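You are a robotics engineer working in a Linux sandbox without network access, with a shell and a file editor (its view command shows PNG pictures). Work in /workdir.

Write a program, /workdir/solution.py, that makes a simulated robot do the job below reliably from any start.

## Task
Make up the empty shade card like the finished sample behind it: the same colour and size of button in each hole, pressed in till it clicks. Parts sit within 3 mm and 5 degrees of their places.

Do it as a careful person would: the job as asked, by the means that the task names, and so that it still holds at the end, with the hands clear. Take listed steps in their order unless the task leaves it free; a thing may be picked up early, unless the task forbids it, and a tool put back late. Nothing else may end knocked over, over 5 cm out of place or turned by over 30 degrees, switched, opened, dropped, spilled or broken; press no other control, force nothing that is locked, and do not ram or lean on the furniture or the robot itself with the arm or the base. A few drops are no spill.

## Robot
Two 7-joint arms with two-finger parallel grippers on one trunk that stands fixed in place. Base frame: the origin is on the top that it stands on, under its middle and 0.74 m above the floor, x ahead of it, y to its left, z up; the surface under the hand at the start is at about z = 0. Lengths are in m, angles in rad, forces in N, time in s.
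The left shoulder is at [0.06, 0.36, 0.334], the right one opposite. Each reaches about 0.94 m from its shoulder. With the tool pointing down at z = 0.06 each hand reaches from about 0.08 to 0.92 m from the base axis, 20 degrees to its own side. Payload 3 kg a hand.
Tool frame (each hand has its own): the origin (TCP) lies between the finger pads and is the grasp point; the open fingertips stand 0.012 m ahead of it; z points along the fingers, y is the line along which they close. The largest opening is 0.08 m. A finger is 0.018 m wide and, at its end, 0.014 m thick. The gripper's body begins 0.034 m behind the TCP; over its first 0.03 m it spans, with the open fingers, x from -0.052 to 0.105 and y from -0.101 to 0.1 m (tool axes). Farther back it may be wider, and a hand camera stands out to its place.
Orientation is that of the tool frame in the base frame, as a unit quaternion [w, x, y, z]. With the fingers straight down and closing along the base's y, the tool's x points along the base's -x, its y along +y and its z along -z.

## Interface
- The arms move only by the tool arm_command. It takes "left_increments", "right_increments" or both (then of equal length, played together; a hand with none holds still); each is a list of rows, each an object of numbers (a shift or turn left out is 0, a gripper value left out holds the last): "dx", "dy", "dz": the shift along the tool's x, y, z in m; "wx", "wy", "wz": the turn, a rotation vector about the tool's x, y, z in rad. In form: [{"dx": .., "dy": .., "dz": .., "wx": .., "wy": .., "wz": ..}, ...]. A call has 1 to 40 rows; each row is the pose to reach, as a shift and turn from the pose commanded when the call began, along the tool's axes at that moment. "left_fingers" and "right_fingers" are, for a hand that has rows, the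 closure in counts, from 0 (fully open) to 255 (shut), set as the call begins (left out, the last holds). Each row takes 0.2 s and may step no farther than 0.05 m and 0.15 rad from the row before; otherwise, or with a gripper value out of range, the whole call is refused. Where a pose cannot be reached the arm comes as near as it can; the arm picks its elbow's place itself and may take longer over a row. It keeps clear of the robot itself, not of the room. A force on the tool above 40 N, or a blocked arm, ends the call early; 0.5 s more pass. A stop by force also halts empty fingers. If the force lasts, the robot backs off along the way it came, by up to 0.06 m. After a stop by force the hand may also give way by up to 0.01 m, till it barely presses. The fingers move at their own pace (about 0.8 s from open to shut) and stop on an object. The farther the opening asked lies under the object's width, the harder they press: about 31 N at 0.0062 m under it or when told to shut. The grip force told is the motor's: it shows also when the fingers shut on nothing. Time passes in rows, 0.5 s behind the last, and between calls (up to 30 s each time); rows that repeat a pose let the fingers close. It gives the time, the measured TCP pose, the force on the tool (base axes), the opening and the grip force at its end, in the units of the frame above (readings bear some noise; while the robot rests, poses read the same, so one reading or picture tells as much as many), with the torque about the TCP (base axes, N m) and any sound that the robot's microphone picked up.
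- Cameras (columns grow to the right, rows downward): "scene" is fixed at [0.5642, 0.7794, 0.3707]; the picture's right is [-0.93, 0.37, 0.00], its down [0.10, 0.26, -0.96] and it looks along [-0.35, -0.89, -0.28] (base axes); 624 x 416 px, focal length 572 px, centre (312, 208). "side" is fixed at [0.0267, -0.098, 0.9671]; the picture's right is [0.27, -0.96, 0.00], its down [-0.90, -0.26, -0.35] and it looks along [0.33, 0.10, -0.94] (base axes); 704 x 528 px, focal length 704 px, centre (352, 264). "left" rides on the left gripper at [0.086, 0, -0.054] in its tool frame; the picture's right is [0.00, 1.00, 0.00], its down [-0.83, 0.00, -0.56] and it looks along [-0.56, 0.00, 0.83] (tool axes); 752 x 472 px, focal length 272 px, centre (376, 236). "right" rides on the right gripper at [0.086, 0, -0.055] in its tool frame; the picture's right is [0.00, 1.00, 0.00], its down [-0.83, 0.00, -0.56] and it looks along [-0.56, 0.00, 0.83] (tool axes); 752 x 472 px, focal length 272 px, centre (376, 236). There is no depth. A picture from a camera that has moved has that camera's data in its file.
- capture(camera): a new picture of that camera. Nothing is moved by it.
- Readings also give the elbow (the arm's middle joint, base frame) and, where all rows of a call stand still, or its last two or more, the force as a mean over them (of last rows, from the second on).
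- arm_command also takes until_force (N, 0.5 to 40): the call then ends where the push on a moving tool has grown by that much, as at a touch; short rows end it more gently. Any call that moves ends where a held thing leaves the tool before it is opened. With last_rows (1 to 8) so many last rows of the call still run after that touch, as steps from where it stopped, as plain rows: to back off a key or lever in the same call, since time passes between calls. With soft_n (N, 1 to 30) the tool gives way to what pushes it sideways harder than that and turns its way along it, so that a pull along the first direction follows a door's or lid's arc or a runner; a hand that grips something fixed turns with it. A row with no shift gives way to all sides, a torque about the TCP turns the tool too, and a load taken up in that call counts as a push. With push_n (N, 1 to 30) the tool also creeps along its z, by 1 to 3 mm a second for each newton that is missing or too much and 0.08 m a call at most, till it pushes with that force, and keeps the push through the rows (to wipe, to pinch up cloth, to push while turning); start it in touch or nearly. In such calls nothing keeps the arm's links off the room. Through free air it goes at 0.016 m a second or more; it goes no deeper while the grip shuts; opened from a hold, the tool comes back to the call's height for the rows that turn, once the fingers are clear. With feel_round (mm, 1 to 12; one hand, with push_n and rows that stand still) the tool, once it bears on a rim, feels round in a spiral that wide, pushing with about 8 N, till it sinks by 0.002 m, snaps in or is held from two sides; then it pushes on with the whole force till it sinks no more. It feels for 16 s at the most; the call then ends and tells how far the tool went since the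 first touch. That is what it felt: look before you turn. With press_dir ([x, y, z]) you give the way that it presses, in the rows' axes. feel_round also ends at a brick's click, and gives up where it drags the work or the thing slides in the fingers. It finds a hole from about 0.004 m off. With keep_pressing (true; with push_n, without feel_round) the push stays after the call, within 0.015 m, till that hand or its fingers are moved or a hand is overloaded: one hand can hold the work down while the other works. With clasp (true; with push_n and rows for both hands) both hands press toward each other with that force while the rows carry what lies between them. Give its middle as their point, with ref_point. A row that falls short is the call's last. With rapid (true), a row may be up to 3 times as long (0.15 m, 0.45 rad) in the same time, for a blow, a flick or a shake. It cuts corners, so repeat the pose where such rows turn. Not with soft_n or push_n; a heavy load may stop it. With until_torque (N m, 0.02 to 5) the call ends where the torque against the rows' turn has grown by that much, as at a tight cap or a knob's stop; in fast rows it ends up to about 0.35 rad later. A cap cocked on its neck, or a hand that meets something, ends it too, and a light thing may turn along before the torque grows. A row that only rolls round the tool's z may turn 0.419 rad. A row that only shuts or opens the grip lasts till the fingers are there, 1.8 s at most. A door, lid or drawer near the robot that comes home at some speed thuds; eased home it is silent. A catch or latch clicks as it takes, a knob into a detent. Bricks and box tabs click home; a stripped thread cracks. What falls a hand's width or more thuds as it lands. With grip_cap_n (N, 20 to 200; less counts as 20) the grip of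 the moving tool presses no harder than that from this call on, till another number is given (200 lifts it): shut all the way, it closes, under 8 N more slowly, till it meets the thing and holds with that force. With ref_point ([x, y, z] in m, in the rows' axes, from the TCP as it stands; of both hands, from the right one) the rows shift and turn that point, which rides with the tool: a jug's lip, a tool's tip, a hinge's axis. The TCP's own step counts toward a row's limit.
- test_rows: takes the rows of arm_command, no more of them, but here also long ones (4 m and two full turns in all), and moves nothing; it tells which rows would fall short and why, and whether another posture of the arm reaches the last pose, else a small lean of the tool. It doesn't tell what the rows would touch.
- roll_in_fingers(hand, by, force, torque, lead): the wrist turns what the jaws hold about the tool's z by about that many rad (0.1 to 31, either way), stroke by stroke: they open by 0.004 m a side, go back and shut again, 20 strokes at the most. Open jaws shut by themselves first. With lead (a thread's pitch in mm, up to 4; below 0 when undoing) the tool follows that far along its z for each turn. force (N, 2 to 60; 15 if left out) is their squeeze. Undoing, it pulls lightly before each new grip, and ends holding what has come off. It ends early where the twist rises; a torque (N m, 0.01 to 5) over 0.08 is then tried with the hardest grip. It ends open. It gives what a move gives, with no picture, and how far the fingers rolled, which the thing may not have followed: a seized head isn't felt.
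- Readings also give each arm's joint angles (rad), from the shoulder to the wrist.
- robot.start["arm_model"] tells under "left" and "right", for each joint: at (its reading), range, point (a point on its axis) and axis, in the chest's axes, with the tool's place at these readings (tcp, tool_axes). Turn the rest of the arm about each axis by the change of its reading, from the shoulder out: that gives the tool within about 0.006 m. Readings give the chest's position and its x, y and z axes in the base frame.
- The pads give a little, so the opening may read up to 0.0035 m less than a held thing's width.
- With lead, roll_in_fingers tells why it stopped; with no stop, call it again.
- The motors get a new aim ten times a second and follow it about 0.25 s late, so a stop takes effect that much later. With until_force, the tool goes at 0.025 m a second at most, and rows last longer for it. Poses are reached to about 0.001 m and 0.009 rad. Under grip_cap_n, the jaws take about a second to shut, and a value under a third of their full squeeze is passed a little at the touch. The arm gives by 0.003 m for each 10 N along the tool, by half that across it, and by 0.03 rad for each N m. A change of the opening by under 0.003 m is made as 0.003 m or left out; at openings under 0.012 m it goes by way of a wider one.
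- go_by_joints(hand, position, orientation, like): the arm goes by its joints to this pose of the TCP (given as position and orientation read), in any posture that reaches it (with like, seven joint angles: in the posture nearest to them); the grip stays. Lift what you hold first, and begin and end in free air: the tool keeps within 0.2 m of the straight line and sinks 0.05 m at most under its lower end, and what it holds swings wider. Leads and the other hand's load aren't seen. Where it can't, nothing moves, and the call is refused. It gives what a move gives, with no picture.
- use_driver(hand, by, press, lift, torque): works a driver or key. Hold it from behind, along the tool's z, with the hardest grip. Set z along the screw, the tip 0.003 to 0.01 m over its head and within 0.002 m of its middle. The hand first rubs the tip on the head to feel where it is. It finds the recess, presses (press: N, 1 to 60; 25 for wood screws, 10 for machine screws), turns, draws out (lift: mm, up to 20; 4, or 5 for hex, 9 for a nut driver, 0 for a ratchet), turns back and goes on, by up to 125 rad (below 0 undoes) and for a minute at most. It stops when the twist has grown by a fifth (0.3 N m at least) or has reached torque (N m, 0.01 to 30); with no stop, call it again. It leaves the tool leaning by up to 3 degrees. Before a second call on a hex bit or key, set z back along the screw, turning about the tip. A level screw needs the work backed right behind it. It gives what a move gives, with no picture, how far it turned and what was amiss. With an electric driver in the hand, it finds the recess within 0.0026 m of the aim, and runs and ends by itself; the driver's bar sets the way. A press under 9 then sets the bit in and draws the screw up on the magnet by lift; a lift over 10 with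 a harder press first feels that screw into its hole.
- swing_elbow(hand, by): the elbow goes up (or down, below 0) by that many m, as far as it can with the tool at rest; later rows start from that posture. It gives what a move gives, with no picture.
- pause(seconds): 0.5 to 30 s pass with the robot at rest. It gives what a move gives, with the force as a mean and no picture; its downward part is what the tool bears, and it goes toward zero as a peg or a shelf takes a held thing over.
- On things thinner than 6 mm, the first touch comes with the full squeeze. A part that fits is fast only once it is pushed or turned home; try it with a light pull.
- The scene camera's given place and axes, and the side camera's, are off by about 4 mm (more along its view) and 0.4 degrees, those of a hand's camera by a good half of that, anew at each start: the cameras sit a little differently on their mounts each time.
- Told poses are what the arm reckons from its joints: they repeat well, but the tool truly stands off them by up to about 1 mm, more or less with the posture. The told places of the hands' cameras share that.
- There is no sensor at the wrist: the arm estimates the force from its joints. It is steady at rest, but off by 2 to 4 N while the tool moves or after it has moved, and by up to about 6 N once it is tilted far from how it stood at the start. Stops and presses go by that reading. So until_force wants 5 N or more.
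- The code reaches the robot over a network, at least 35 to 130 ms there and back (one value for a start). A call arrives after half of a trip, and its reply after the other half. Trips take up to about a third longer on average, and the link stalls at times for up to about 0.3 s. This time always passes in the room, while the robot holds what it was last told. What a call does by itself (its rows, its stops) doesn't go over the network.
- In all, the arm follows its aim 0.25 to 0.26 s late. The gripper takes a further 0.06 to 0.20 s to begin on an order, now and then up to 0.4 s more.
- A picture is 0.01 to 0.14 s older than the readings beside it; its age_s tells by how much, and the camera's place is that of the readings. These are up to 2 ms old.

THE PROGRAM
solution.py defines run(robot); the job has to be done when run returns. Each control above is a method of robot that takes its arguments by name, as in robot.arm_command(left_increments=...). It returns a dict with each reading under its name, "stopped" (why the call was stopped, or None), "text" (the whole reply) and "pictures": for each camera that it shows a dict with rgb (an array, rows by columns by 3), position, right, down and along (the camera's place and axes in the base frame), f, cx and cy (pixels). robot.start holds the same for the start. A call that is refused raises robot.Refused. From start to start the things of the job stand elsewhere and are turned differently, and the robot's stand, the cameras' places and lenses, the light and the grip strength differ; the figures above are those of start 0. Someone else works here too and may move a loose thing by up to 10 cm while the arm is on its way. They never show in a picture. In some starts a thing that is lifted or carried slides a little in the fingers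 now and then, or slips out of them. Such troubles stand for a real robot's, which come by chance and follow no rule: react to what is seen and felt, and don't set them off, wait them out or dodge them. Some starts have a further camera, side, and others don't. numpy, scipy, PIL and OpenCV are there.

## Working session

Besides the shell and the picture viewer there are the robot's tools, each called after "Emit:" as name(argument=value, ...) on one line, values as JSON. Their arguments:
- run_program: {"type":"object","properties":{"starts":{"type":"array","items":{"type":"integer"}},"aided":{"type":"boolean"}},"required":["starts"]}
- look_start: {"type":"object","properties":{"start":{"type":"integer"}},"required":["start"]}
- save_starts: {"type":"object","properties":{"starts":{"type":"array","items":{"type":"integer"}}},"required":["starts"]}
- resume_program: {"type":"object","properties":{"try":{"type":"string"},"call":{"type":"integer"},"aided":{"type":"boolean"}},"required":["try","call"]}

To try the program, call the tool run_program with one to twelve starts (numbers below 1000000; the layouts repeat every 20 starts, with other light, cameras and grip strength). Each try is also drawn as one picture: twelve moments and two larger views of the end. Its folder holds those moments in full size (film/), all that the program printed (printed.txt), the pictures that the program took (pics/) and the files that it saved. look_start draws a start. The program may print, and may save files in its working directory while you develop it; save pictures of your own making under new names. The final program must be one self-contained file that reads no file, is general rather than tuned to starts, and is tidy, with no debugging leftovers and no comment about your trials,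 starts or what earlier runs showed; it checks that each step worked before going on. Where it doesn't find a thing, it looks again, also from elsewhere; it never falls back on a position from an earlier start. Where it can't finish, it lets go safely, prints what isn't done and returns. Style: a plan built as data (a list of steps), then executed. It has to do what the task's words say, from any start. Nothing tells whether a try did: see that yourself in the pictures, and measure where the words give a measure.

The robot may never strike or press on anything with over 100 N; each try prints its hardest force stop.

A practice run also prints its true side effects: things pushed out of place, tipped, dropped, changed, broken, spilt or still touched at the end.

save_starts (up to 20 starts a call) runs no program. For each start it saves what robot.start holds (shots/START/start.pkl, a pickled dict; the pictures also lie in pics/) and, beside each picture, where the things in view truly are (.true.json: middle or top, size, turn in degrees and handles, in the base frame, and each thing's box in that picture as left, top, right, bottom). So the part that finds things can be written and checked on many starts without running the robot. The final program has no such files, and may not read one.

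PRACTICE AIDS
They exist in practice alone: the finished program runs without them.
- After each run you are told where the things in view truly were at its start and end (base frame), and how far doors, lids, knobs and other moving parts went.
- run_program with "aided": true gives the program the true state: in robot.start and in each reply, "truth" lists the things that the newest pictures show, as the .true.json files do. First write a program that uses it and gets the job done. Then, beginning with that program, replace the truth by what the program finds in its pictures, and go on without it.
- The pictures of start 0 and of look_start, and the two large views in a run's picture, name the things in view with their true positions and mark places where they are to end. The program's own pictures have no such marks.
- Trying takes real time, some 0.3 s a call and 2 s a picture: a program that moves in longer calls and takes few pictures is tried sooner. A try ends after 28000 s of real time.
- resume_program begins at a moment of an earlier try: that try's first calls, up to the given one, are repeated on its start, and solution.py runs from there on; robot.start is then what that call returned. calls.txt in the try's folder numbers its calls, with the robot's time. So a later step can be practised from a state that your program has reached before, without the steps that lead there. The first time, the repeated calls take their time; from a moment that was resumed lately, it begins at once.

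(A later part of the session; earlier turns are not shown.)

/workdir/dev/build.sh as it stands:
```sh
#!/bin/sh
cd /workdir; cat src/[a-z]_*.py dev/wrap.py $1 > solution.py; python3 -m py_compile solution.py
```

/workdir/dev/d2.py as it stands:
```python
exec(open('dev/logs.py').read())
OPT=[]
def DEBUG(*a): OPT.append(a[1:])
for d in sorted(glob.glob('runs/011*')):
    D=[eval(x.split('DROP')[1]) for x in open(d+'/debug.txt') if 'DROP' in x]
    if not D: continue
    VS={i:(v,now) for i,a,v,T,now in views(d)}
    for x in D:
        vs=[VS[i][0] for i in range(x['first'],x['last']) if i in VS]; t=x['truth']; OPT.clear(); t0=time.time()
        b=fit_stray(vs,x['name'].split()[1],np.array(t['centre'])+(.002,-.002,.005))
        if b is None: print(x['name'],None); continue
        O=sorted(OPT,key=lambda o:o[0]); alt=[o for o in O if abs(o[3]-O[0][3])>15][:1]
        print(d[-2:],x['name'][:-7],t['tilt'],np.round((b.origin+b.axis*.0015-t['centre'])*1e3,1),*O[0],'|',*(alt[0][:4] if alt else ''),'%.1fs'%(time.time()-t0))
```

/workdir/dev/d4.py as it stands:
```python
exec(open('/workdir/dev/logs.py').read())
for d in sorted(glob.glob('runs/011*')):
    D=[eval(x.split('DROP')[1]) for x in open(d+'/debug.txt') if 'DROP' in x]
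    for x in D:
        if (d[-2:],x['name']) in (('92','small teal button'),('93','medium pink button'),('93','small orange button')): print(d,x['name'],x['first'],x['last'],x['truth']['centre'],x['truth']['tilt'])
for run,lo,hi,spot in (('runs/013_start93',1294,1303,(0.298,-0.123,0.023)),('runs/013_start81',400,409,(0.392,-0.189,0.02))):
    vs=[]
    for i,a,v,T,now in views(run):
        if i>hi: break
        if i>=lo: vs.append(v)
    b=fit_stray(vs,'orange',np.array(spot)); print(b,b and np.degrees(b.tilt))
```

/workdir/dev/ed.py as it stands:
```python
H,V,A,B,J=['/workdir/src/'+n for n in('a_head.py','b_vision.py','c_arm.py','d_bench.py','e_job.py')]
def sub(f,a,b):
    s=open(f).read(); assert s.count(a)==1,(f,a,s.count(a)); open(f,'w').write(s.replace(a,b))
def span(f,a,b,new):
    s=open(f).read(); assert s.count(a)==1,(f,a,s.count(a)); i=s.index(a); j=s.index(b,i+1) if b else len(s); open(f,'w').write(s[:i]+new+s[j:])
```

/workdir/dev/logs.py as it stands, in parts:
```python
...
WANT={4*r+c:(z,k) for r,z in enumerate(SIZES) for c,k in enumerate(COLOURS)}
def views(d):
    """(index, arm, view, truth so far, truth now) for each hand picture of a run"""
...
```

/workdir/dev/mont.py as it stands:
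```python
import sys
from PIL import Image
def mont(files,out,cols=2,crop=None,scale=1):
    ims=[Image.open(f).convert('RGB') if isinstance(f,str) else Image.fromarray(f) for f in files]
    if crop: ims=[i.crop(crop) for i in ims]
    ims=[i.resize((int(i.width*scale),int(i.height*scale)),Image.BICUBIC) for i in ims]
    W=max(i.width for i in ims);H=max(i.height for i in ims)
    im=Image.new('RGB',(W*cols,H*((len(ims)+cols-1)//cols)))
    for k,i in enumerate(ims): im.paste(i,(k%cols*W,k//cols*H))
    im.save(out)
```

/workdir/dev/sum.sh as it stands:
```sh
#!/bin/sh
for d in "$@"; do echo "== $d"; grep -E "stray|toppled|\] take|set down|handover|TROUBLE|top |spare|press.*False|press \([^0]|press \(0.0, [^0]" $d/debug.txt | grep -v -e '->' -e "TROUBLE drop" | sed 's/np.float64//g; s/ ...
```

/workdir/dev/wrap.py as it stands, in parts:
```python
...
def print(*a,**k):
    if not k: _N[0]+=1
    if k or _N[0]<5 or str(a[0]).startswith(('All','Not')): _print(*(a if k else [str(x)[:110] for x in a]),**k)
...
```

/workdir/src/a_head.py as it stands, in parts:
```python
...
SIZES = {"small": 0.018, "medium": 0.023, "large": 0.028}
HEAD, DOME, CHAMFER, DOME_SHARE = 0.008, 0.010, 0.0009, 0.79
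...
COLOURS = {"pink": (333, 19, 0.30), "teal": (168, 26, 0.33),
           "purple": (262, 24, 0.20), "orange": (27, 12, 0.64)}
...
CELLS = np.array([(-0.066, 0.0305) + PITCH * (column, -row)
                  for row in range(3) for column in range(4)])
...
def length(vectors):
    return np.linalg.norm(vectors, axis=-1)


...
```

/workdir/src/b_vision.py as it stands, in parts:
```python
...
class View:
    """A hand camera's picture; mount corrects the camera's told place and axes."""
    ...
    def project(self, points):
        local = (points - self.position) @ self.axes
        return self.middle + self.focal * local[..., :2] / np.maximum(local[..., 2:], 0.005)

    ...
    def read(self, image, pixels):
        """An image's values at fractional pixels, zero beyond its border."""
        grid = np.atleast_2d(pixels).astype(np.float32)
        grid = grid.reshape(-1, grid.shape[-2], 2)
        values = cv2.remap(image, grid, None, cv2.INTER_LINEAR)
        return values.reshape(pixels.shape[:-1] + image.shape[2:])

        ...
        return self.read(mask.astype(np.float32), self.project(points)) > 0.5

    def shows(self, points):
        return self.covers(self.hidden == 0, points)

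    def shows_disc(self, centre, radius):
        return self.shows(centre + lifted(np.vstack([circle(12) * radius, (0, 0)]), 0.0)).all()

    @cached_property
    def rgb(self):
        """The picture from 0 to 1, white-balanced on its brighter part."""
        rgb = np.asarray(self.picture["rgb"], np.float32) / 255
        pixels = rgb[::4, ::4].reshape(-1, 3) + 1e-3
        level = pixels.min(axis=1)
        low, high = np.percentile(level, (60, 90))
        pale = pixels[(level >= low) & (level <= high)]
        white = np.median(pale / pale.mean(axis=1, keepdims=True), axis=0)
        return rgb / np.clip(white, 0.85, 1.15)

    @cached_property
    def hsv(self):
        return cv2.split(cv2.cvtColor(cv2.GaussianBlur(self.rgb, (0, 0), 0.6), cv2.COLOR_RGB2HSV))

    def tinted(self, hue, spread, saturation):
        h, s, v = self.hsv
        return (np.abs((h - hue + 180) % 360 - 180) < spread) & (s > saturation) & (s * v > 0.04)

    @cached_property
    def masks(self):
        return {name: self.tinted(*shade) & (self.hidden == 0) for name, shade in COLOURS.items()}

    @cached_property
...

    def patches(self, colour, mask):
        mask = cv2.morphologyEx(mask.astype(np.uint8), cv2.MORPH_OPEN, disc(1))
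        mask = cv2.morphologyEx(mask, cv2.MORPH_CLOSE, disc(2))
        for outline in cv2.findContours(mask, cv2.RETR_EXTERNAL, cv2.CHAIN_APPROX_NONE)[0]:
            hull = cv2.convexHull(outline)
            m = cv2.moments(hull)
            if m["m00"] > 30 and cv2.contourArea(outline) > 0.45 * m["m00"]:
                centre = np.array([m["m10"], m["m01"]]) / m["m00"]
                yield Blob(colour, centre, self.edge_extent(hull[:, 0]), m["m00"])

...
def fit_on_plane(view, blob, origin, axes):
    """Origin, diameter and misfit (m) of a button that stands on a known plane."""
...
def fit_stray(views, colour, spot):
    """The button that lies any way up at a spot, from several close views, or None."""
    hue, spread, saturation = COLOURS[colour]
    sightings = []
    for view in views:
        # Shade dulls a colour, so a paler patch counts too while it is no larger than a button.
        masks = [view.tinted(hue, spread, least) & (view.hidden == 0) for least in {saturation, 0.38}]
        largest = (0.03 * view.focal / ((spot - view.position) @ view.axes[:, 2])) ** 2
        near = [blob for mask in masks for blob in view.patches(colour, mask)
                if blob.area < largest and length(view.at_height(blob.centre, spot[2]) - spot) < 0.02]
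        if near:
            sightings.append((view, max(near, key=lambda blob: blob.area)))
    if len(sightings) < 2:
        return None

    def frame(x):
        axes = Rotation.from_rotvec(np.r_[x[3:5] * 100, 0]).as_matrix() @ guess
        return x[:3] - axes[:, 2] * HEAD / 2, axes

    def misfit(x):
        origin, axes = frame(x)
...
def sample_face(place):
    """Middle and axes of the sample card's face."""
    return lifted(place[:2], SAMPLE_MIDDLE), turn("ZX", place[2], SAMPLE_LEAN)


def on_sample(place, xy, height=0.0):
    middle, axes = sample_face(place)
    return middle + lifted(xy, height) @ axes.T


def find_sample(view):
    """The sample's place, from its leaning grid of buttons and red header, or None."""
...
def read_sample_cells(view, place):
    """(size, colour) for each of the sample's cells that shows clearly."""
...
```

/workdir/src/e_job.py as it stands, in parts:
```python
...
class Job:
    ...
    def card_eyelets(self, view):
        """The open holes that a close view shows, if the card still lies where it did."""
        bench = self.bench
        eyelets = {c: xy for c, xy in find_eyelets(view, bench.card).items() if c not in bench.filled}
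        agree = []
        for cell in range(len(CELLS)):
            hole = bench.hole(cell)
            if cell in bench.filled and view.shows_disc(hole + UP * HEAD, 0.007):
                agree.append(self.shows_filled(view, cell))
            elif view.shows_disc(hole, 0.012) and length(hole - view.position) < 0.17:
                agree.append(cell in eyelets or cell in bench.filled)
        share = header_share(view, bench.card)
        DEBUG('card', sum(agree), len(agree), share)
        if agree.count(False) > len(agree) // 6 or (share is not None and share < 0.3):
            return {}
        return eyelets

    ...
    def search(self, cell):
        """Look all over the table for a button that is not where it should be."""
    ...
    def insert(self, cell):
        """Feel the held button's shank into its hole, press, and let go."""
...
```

Emit:
run_program(starts=[90,217,202,219,212])

```text
start 90: the program ran to its end; ended at 266 s after 215 calls; force stops 0; side effects: none; picture: runs/018_start90/film.png
truly, at the start (base frame, m): empty shade card middle [0.326, -0.032, 0.007], turned 83.0 degrees; large teal button middle [0.208, 0.189, 0.014], turned 107.0 degrees; medium orange button middle [0.261, 0.206, 0.014], turned 107.0 degrees; large purple button middle [0.314, 0.223, 0.014], turned 107.0 degrees; small purple button middle [0.368, 0.24, 0.014], turned 107.0 degrees; medium pink button middle [0.225, 0.134, 0.014], turned 107.0 degrees; large pink button middle [0.332, 0.167, 0.014], turned 107.0 degrees; medium purple button middle [0.385, 0.184, 0.014], turned 107.0 degrees; medium teal button middle [0.207, -0.218, 0.014], turned 88.0 degrees; small pink button middle [0.375, -0.223, 0.014], turned 88.0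 degrees; small teal button middle [0.205, -0.276, 0.014], turned 88.0 degrees; large orange button middle [0.261, -0.277, 0.014], turned 88.0 degrees; small orange button middle [0.317, -0.279, 0.014], turned 88.0 degrees; finished sample card middle [0.56, -0.117, 0.091], turned -83.0 degrees; orange button pot middle [0.455, -0.39, 0.021], turned -90.0 degrees; leaflet middle [0.629, -0.58, 0.133], turned -90.0 degrees
truly, at the end (base frame, m): empty shade card middle [0.327, -0.035, 0.007], turned 83.0 degrees; large teal button middle [0.388, -0.06, 0.016], turned -28.0 degrees; medium orange button middle [0.352, 0.041, 0.016], turned 82.0 degrees; large purple button middle [0.394, -0.012, 0.016], turned 105.0 degrees; small purple button middle [0.3, -0.001, 0.016], turned 72.0 degrees; medium pink button middle [0.336, -0.102, 0.016], turned 94.0 degrees; large pink button middle [0.383, -0.107, 0.016], turned 122.0 degrees; medium purple button middle [0.347, -0.007, 0.016], turned 84.0 degrees; medium teal button middle [0.342, -0.054, 0.016], turned -174.0 degrees; small pink button middle [0.289, -0.097, 0.016], turned 61.0 degrees; small teal button middle [0.295, -0.049, 0.016], turned -177.0 degrees; large orange button middle [0.399, 0.036, 0.016], turned 160.0 degrees; small orange button middle [0.306, 0.046, 0.016], turned 105.0 degrees
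All twelve buttons clicked home.

start 217: the program ran to its end; ended at 274 s after 222 calls; force stops 1, the hardest at 40 N; side effects: none; picture: runs/018_start217/film.png
truly, at the start (base frame, m): empty shade card middle [0.288, -0.051, 0.007], turned -94.0 degrees; large teal button middle [0.258, 0.216, 0.014], turned 76.0 degrees; medium orange button middle [0.313, 0.202, 0.014], turned 76.0 degrees; large purple button middle [0.367, 0.188, 0.014], turned 76.0 degrees; small purple button middle [0.421, 0.174, 0.014], turned 76.0 degrees; medium pink button middle [0.244, 0.16, 0.014], turned 76.0 degrees; large pink button middle [0.352, 0.132, 0.014], turned 76.0 degrees; medium purple button middle [0.407, 0.118, 0.014], turned 76.0 degrees; medium teal button middle [0.354, -0.215, 0.014], turned 88.0 degrees; small pink button middle [0.522, -0.222, 0.014], turned 88.0 degrees; small teal button middle [0.351, -0.273, 0.014], turned 88.0 degrees; large orange button middle [0.407, -0.276, 0.014], turned 88.0 degrees; small orange button middle [0.463, -0.278, 0.014], turned 88.0 degrees; small black button middle [0.466, -0.22, 0.014], turned 88.0 degrees; button block middle [0.436, -0.248, 0.006], turned -92.0 degrees; large black button middle [0.41, -0.218, 0.014], turned 88.0 degrees
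truly, at the end (base frame, m): empty shade card middle [0.287, -0.05, 0.007], turned -95.0 degrees; large teal button middle [0.225, -0.027, 0.016], turned 60.0 degrees; medium orange button middle [0.264, -0.126, 0.016], turned 49.0 degrees; large purple button middle [0.221, -0.075, 0.016], turned 52.0 degrees; small purple button middle [0.315, -0.082, 0.016], turned 42.0 degrees; medium pink button middle [0.276, 0.017, 0.016], turned 58.0 degrees; large pink button middle [0.229, 0.021, 0.016], turned 50.0 degrees; medium purple button middle [0.268, -0.078, 0.016], turned 54.0 degrees; medium teal button middle [0.272, -0.03, 0.016], turned 89.0 degrees; small pink button middle [0.322, 0.014, 0.016], turned 87.0 degrees; small teal button middle [0.319, -0.034, 0.016], turned 96.0 degrees; large orange button middle [0.217, -0.122, 0.016], turned 86.0 degrees; small orange button middle [0.311, -0.13, 0.016], turned 84.0 degrees
All twelve buttons clicked home.

start 202: the program ran to its end; ended at 252 s after 211 calls; force stops 0; side effects: none; picture: runs/018_start202/film.png
truly, at the start (base frame, m): empty shade card middle [0.269, -0.046, 0.007], turned -165.0 degrees; large teal button middle [0.271, 0.262, 0.014], turned 65.0 degrees; medium orange button middle [0.322, 0.238, 0.014], turned 65.0 degrees; large purple button middle [0.373, 0.214, 0.014], turned 65.0 degrees; small purple button middle [0.423, 0.19, 0.014], turned 65.0 degrees; medium pink button middle [0.247, 0.209, 0.014], turned 65.0 degrees; large pink button middle [0.348, 0.161, 0.014], turned 65.0 degrees; medium purple button middle [0.398, 0.138, 0.014], turned 65.0 degrees; medium teal button middle [0.246, -0.239, 0.014], turned 86.0 degrees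; small pink button middle [0.413, -0.251, 0.014], turned 86.0 degrees; small teal button middle [0.242, -0.297, 0.014], turned 86.0 degrees; large orange button middle [0.297, -0.301, 0.014], turned 86.0 degrees; small orange button middle [0.353, -0.305, 0.014], turned 86.0 degrees; finished sample card middle [0.571, -0.012, 0.091], turned -80.0 degrees; orange button pot middle [0.455, -0.39, 0.021], turned -90.0 degrees; leaflet middle [0.629, -0.58, 0.133], turned -90.0 degrees
truly, at the end (base frame, m): empty shade card middle [0.27, -0.047, 0.007], turned -165.0 degrees; large teal button middle [0.271, 0.02, 0.016], turned 53.0 degrees; medium orange button middle [0.19, -0.05, 0.016], turned -78.0 degrees; large purple button middle [0.224, 0.008, 0.016], turned 33.0 degrees; small purple button middle [0.248, -0.083, 0.016], turned 22.0 degrees; medium pink button middle [0.329, -0.014, 0.016], turned 38.0 degrees; large pink button middle [0.317, 0.032, 0.016], turned 60.0 degrees; medium purple button middle [0.236, -0.038, 0.016], turned 32.0 degrees; medium teal button middle [0.283, -0.026, 0.016], turned 133.0 degrees; small pink button middle [0.341, -0.059, 0.016], turned 90.0 degrees; small teal button middle [0.295, -0.071, 0.016], turned 176.0 degrees; large orange button middle [0.178, -0.005, 0.016], turned -19.0 degrees; small orange button middle [0.202, -0.096, 0.016], turned -14.0 degrees
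All twelve buttons clicked home.

start 219: the program ran to its end; ended at 247 s after 220 calls; force stops 0; side effects: none; picture: runs/018_start219/film.png
truly, at the start (base frame, m): empty shade card middle [0.292, -0.065, 0.007], turned 81.0 degrees; large teal button middle [0.219, 0.184, 0.014], turned 97.0 degrees; medium orange button middle [0.275, 0.191, 0.014], turned 97.0 degrees; large purple button middle [0.33, 0.198, 0.014], turned 97.0 degrees; small purple button middle [0.386, 0.205, 0.014], turned 97.0 degrees; medium pink button middle [0.227, 0.126, 0.014], turned 97.0 degrees; large pink button middle [0.338, 0.141, 0.014], turned 97.0 degrees; medium purple button middle [0.393, 0.148, 0.014], turned 97.0 degrees; medium teal button middle [0.34, -0.238, 0.014], turned 84.0 degrees; small pink button middle [0.507, -0.256, 0.014], turned 84.0 degrees; small teal button middle [0.334, -0.295, 0.014], turned 84.0 degrees; large orange button middle [0.389, -0.301, 0.014], turned 84.0 degrees; small orange button middle [0.445, -0.307, 0.014], turned 84.0 degrees; orange button pot middle [0.455, -0.39, 0.021], turned -90.0 degrees; leaflet middle [0.629, -0.58, 0.133], turned -90.0 degrees; finished sample card middle [0.58, -0.002, 0.091], turned -109.0 degrees
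truly, at the end (base frame, m): empty shade card middle [0.293, -0.063, 0.007], turned 82.0 degrees; large teal button middle [0.354, -0.09, 0.016], turned 75.0 degrees; medium orange button middle [0.321, 0.011, 0.016], turned 82.0 degrees; large purple button middle [0.361, -0.043, 0.016], turned 75.0 degrees; small purple button middle [0.268, -0.029, 0.016], turned 61.0 degrees; medium pink button middle [0.301, -0.131, 0.016], turned 87.0 degrees; large pink button middle [0.347, -0.138, 0.016], turned 68.0 degrees; medium purple button middle [0.314, -0.036, 0.016], turned 72.0 degrees; medium teal button middle [0.308, -0.084, 0.016], turned 87.0 degrees; small pink button middle [0.254, -0.124, 0.016], turned 71.0 degrees; small teal button middle [0.261, -0.077, 0.016], turned 85.0 degrees; large orange button middle [0.368, 0.005, 0.016], turned 107.0 degrees; small orange button middle [0.275, 0.018, 0.016], turned 104.0 degrees
All twelve buttons clicked home.

start 212: the program ran to its end; ended at 244 s after 200 calls; force stops 0; side effects: none; picture: runs/018_start212/film.png
truly, at the start (base frame, m): empty shade card middle [0.325, -0.002, 0.007], turned -74.0 degrees; large teal button middle [0.223, 0.236, 0.014], turned 111.0 degrees; medium orange button middle [0.275, 0.256, 0.014], turned 111.0 degrees; large purple button middle [0.327, 0.276, 0.014], turned 111.0 degrees; small purple button middle [0.38, 0.296, 0.014], turned 111.0 degrees; medium pink button middle [0.244, 0.182, 0.014], turned 111.0 degrees; large pink button middle [0.348, 0.222, 0.014], turned 111.0 degrees; medium purple button middle [0.4, 0.242, 0.014], turned 111.0 degrees; medium teal button middle [0.317, -0.207, 0.014], turned 98.0 degrees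; small pink button middle [0.483, -0.182, 0.014], turned 98.0 degrees; small teal button middle [0.325, -0.264, 0.014], turned 98.0 degrees; large orange button middle [0.381, -0.256, 0.014], turned 98.0 degrees; small orange button middle [0.436, -0.248, 0.014], turned 98.0 degrees; finished sample card middle [0.568, 0.011, 0.091], turned -88.0 degrees; small black button middle [0.428, -0.19, 0.014], turned 98.0 degrees; button block middle [0.404, -0.223, 0.006], turned -82.0 degrees
truly, at the end (base frame, m): empty shade card middle [0.325, -0.004, 0.007], turned -74.0 degrees; large teal button middle [0.259, -0.005, 0.016], turned 28.0 degrees; medium orange button middle [0.331, -0.084, 0.016], turned 86.0 degrees; large purple button middle [0.272, -0.051, 0.016], turned 66.0 degrees; small purple button middle [0.363, -0.025, 0.016], turned 71.0 degrees; medium pink button middle [0.291, 0.055, 0.016], turned 100.0 degrees; large pink button middle [0.246, 0.041, 0.016], turned 77.0 degrees; medium purple button middle [0.317, -0.038, 0.016], turned 90.0 degrees; medium teal button middle [0.304, 0.008, 0.016], turned 109.0 degrees; small pink button middle [0.336, 0.068, 0.016], turned 129.0 degrees; small teal button middle [0.349, 0.021, 0.016], turned 116.0 degrees; large orange button middle [0.286, -0.097, 0.016], turned 114.0 degrees; small orange button middle [0.376, -0.071, 0.016], turned 134.0 degrees
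All twelve buttons clicked home.
```

```bash
cd /workdir && cat > dev/stats.py <<'E'
import sys,re,numpy as np
for d in sys.argv[1:]:
    t=open(d+'/debug.txt').read()
    rims=[max(eval(x)) for x in re.findall(r'rims (\[.*?\])',t)]
    load=[float(x) for x in re.findall(r'\] load ([\d.]+)',t)]
    card=re.findall(r'card (\d+) (\d+) (\S+)',t)
    sh=[float(c[2]) for c in card if c[2]!='None']
    cal=re.findall(r'calib \w+ \[(.*?)\] \[.*?\] ([\d.]+)',t)
    a,b=[int(re.search(r'\[(\d+)\] STEP '+s,t)[1]) for s in('read_sample','calibrate')]
    ey=[np.hypot(*map(float,x.split())) for x in re.findall(r'eyelet \[.*?\] \[(.*?)\]',t)]
    print(d.split('start')[1],'rims %.2f load %.2f hdr %.2f'%(min(rims),min(load),min(sh)),'dis',sum(int(c[1])-int(c[0]) for c in card),'cal',[c[1] for c in cal],'mnt',[(round(np.linalg.norm(np.array(c[0].split(),float)[:3])),round(np.linalg.norm(np.array(c[0].split(),float)[3:]))) for c in cal],'smp',(b-a)//3,'seen',t.count('] seen'),'ey %.1f'%max(ey),'press',t.count('] press'),'top',t.count('] top'),'trb',t.count('TROUBLE'),'40N',t.count('limit at'))
E
python3 dev/stats.py runs/014* runs/015* runs/018*; grep -B3 -A3 "limit at" runs/018_start217/debug.txt | cut -c1-200; python3 - <<'E'
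import pickle
s,l=pickle.load(open('/workdir/runs/018_start217/log.pkl','rb'))
for i,(n,k,r) in enumerate(l):
    if 'limit at' in str(r.get('stopped')): print(r['text'][:700]); print({a:(b if not isinstance(b,list) else len(b)) for a,b in k.items()})
E
```

```text
100 rims 0.33 load 0.32 hdr 0.69 dis 0 cal ['0.12', '0.08'] mnt [(3, 4), (3, 2)] smp 4 seen 13 ey 1.5 press 13 top 1 trb 0 40N 0
101 rims 0.28 load 0.36 hdr 0.55 dis 0 cal ['0.14', '0.15'] mnt [(1, 7), (3, 3)] smp 2 seen 14 ey 0.7 press 12 top 0 trb 0 40N 0
102 rims 0.36 load 0.31 hdr 0.38 dis 0 cal ['0.22', '0.26'] mnt [(5, 4), (5, 2)] smp 2 seen 13 ey 1.6 press 18 top 0 trb 1 40N 0
103 rims 0.35 load 0.33 hdr 0.65 dis 0 cal ['0.15', '0.1'] mnt [(5, 5), (2, 5)] smp 2 seen 12 ey 1.1 press 13 top 0 trb 0 40N 0
104 rims 0.34 load 0.32 hdr 0.66 dis 0 cal ['0.07', '0.15'] mnt [(3, 4), (2, 3)] smp 2 seen 12 ey 1.1 press 13 top 0 trb 1 40N 0
105 rims 0.35 load 0.31 hdr 0.63 dis 0 cal ['0.27', '0.12'] mnt [(5, 6), (7, 4)] smp 3 seen 12 ey 2.0 press 14 top 0 trb 1 40N 0
106 rims 0.48 load 0.34 hdr 0.62 dis 0 cal ['0.11', '0.11'] mnt [(3, 8), (6, 2)] smp 2 seen 5 ey 0.6 press 4 top 0 trb 108 40N 0
107 rims 0.35 load 0.34 hdr 0.63 dis 0 cal ['0.09', '0.15'] mnt [(3, 3), (4, 4)] smp 2 seen 14 ey 0.8 press 12 top 0 trb 0 40N 0
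108 rims 0.34 load 0.35 hdr 0.39 dis 0 cal ['0.13', '0.14'] mnt [(1, 5), (2, 3)] smp 2 seen 12 ey 1.6 press 12 top 0 trb 0 40N 0
109 rims 0.08 load 0.38 hdr 0.64 dis 0 cal ['0.14', '0.11'] mnt [(5, 3), (1, 2)] smp 2 seen 12 ey 1.6 press 11 top 0 trb 12 40N 0
106 rims 0.34 load 0.28 hdr 0.62 dis 0 cal ['0.15', '0.15'] mnt [(3, 8), (6, 5)] smp 2 seen 14 ey 2.6 press 13 top 0 trb 0 40N 0
109 rims 0.29 load 0.33 hdr 0.68 dis 0 cal ['0.18', '0.18'] mnt [(5, 4), (1, 3)] smp 2 seen 15 ey 1.6 press 14 top 1 trb 1 40N 0
118 rims 0.33 load 0.37 hdr 0.67 dis 0 cal ['0.13', '0.12'] mnt [(2, 6), (1, 4)] smp 2 seen 14 ey 0.7 press 12 top 0 trb 0 40N 0
202 rims 0.37 load 0.34 hdr 0.34 dis 0 cal ['0.1', '0.11'] mnt [(3, 3), (1, 3)] smp 2 seen 13 ey 1.4 press 13 top 0 trb 0 40N 0
212 rims 0.33 load 0.36 hdr 0.62 dis 0 cal ['0.1', '0.08'] mnt [(3, 5), (3, 3)] smp 2 seen 12 ey 1.6 press 12 top 0 trb 0 40N 0
217 rims 0.31 load 0.32 hdr 0.62 dis 0 cal ['0.13', '0.15'] mnt [(6, 5), (1, 4)] smp 3 seen 15 ey 1.2 press 12 top 1 trb 0 40N 1
219 rims 0.40 load 0.37 hdr 0.63 dis 0 cal ['0.13', '0.09'] mnt [(2, 5), (2, 2)] smp 3 seen 12 ey 1.7 press 13 top 0 trb 0 40N 0
90 rims 0.41 load 0.35 hdr 0.63 dis 0 cal ['0.18', '0.1'] mnt [(4, 5), (4, 4)] smp 4 seen 12 ey 1.2 press 12 top 0 trb 0 40N 0
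[207] press (0.0, 0.0) [0.3 0.4 1.1] False
[212] rims [0.47] 22.8
[212] seen right [0.28 0.02 0.03 0.75 0.  ] pink 0.023 [-0.3 -0.8  0. ]
[214]    -> 264.5 stopped in row 6 (right hand): the force on the tool passed its limit at 40 N (the readings are from after the snap
[214] top 12 [ 0.1 -0.2 -0.1] True
[214] STEP empty_hand ()
[214] STEP put_blocks_back ()
t: 264.5
left_position: [0.4206, 0.3809, 0.5596]
left_orientation: [-0.002, 0.002, 1.0, 0.0]
left_contact_force: [-0.4, -0.3, 0.3]
left_ft_torque: [0.14, 0.08, -0.03]
left_width: 0.08
left_gripper_force: 0.0
left_joint angles: [-0.058, -0.565, 0.0, 2.033, 0.0, 1.677, -0.061]
left_elbow: [-0.0391, 0.354, 0.645]
right_position: [0.2751, 0.0174, 0.0379]
right_orientation: [-0.001, -0.368, 0.93, 0.0]
right_contact_force: [-0.4, 0.2, 0.5]
right_ft_torque: [0.05, -0.14, 0.22]
right_width: 0.0
right_gripper_force: 0.1
right_joint angles: [0.183, 0.503, 0.705, 2.506, -0.941, 0.396, 0.972]
right_elbow: [0.2538, -0.27, 0.5809]
right joints allow a turn about the tool's z of: [2.618, -4.712]
chest posi
{'right_increments': 9, 'until_force': 12}
```

```bash
cd /workdir && sed -i 's/share is not None and share < 0.3/share is not None and share < 0.15/' src/e_job.py && cat > dev/smp.py <<'E'
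exec(open('/workdir/dev/logs.py').read())
import os
F='/tmp/smp.pkl'; S=pickle.load(open(F,'rb')) if os.path.exists(F) else {}
for run in sorted(glob.glob('runs/*')):
    if run<'runs/009' or run.split('start')[1] in S or not os.path.exists(run+'/log.pkl'): continue
    t=open(run+'/debug.txt').read()
    try: a_,b_=[int(re.search(r'\[(\d+)\] STEP '+s,t)[1]) for s in('read_sample','calibrate')]
    except TypeError: continue
    L=S[run.split('start')[1]]=[]
    for i,a,v,T,now in views(run):
        if i>=b_: break
        if i>=a_: L.append((v.picture,v.hidden))
pickle.dump(S,open(F,'wb'))
def sviews():
    for s,L in S.items():
        for k,(p,h) in enumerate(L):
            v=View(p,np.zeros(6)); v.hidden=h; yield s,k,v
if __name__=='__main__':
  tiles=[]; E=[]; n=0
  for s,k,view in sviews():
    place=find_sample(view); n+=1
    if place is None: print(s,k,'NO SAMPLE'); continue
    kinds=read_sample_cells(view,place)
    for cell,xy in enumerate(CELLS):
        head = view.project(on_sample(place, xy, HEAD / 2))
        blob = min(view.blobs, key=lambda blob: length(blob.centre - head)); seat = on_sample(place, xy)
        origin, diameter, misfit = fit_on_plane(view, blob, seat, sample_face(place)[1])
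        E.append((diameter-SIZES[WANT[cell][0]])*1e3)
        if kinds.get(cell)!=WANT[cell]:
            print(s,k,WANT[cell],kinds.get(cell),np.round(np.array([length(origin-seat),diameter,misfit])*1e3,1))
            u,w=head.astype(int); im=np.pad(view.picture['rgb'],((30,30),(30,30),(0,0)))[w:w+60,u:u+60].copy(); m=np.pad(view.masks[WANT[cell][1]],30)[w:w+60,u:u+60]; im2=im.copy(); im2[m]=(0,0,255); tiles+=[im,im2]
  print(n,np.round(np.reshape(E,(-1,12)).mean(0),1)); tiles and mont(tiles[:48],'/tmp/o.png',12,scale=2)
E
python3 dev/smp.py
```

```text
60 0 ('small', 'orange') None [ 1.7 15.2  0.4]
60 1 ('small', 'orange') None [ 1.4 15.7  0.7]
65 1 ('small', 'orange') None [ 0.9 15.9  0.8]
100 0 ('small', 'orange') None [ 1.8 16.   0.5]
100 1 ('small', 'orange') None [ 1.6 15.8  0.7]
105 1 ('small', 'orange') None [ 0.7 16.   0.8]
90 0 ('small', 'pink') None [ 2.2 15.1  0.7]
90 2 ('small', 'orange') None [ 1.7 15.6  0.6]
217 1 ('small', 'orange') None [ 3.1 14.3  1.2]
219 0 ('small', 'pink') None [ 0.3 16.8  0.3]
72 [-0.5 -0.6 -0.4 -0.9 -0.4 -0.6 -0.2 -0.4 -0.4 -0.7 -0.3 -0.4]
```

View /tmp/o.png

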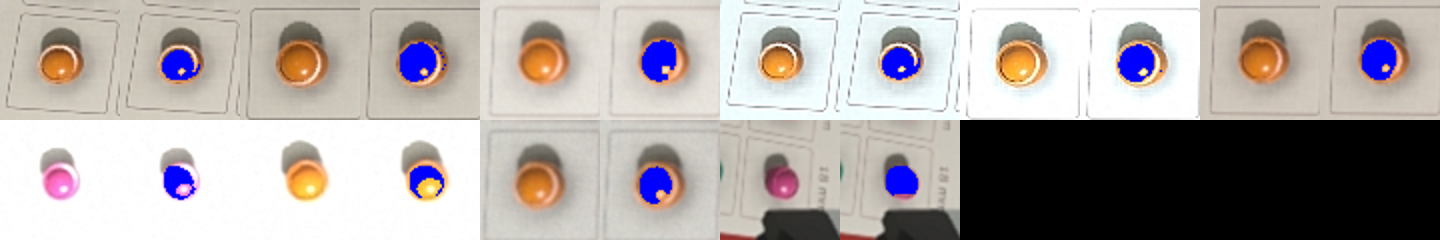

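```bash
cd /workdir && python3 - <<'E'
import sys; sys.path.insert(0,'dev')
from ed import *
sub(V,'''    def patches(self, colour, mask):''','''    @cached_property
    def pale_blobs(self):
        """The patches with their parts that shade or glare has dulled."""
        masks = {colour: self.tinted(hue, spread + 3, max(0.2, 0.55 * saturation)) & (self.hidden == 0)
                 for colour, (hue, spread, saturation) in COLOURS.items()}
        return [blob for colour, mask in masks.items() for blob in self.patches(colour, mask)]

    def fullest_blob(self, spot, colours=COLOURS):
        """The largest patch at a spot that is no larger than a button, or None."""
        metre = self.focal / ((spot - self.position) @ self.axes[:, 2])
        near = [blob for blob in self.blobs + self.pale_blobs
                if blob.colour in colours and blob.area < (0.036 * metre) ** 2
                and length(blob.centre - self.project(spot)) < 0.018 * metre]
        return max(near, key=lambda blob: blob.area, default=None)

    def patches(self, colour, mask):''')
span(V,'''    hue, spread, saturation = COLOURS[colour]
    sightings = []''','    if len(sightings) < 2','''    sightings = [(view, blob) for view in views if (blob := view.fullest_blob(spot, [colour]))]
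''')
span(V,'''        head = view.project(on_sample(place, xy, HEAD / 2))''','''        seat = on_sample''','''        blob = view.fullest_blob(on_sample(place, xy, HEAD / 2))
        if blob is None:
            continue
''')
E
sed -i 's/blob = min(view.blobs, key=lambda blob: length(blob.centre - head))/blob=view.fullest_blob(on_sample(place, xy, HEAD \/ 2))/; s/np.round(np.reshape(E,(-1,12)).mean(0),1))/np.round(np.reshape(E,(-1,12)).min(0),1),np.round(np.reshape(E,(-1,12)).max(0),1))/' dev/smp.py; python3 dev/smp.py; python3 dev/d2.py | cut -c1-90 | awk '{print $1,$2,$3,$4,$(NF-5),$(NF-4),$(NF-3),$(NF-2)}' | paste - - - 
```

```text
51 0 ('small', 'orange') None [ 0.7 17.5  0.3]
219 0 ('small', 'pink') None [ 0.5 17.   0.4]
72 [-1.5 -1.5 -1.7 -1.1 -1.1 -1.4 -0.9 -0.8 -1.2 -1.4 -1.1 -1. ] [0.4 0.3 0.5 0.5 0.4 0.1 0.5 0.5 0.6 0.1 0.5 0.6]
84 large pink 30 28.1 | 0.31 0.31	84 medium teal 36 1.19 23.0 | 0.35	84 medium pink 0 2.09 23.2 | -0.16
84 small orange 0 19.5 | 1.35 1.35	84 small purple 0 -1.85 18.2 | 0.03	84 small teal 0 2.39 18.1 | 0.27
84 small pink 0 | 0.27 0.27 []	84 large teal 30 | 0.74 0.74 []	84 medium orange 41 23.1 | 0.83 0.83
92 large pink 32 1.98 27.8 | -0.18	92 medium teal 0 1.86 22.7 | 0.01	92 small orange 0 18.3 | 0.4 0.4
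92 small purple 0 17.8 | 0.45 0.81		awk: cmd. line:1: (FILENAME=- FNR=14) fatal: attempt to access field -1
```

```bash
cd /workdir && sed -i "s/^        print(d\[-2:\].*/        print(t['tilt'],round(np.degrees(b.tilt)),round(length(b.origin+b.axis*.0015-t['centre'])*1e3,1),end=' | ')/" dev/d2.py && python3 dev/d2.py; python3 dev/d4.py | tail -2 | cut -c1-60,170-; sh dev/build.sh
```

```text
30 29 1.2 | 36 33 0.2 | 0 6 0.4 | 0 11 2.4 | 0 2 1.0 | 0 6 1.2 | 0 5 1.5 | 30 29 1.2 | 41 35 2.1 | 32 33 0.4 | 0 8 1.1 | 0 7 2.0 | 0 5 0.5 | small teal button None
0 6 1.2 | 180 165 2.6 | 36 33 1.1 | medium pink button None
0 5 0.6 | small orange button None
44 41 0.9 | 180 170 2.2 | 0 3 0.8 | 30 29 1.5 | 90 94 1.3 | 0 4 1.6 | Button(colour='orange', diameter=np.float64(0.022331902064708502, -0.97913348])) 168.27478818997022
Button(colour='orange', diameter=np.float64(0.0184238615346726578, -0.97549499])) 167.2896947183987
```

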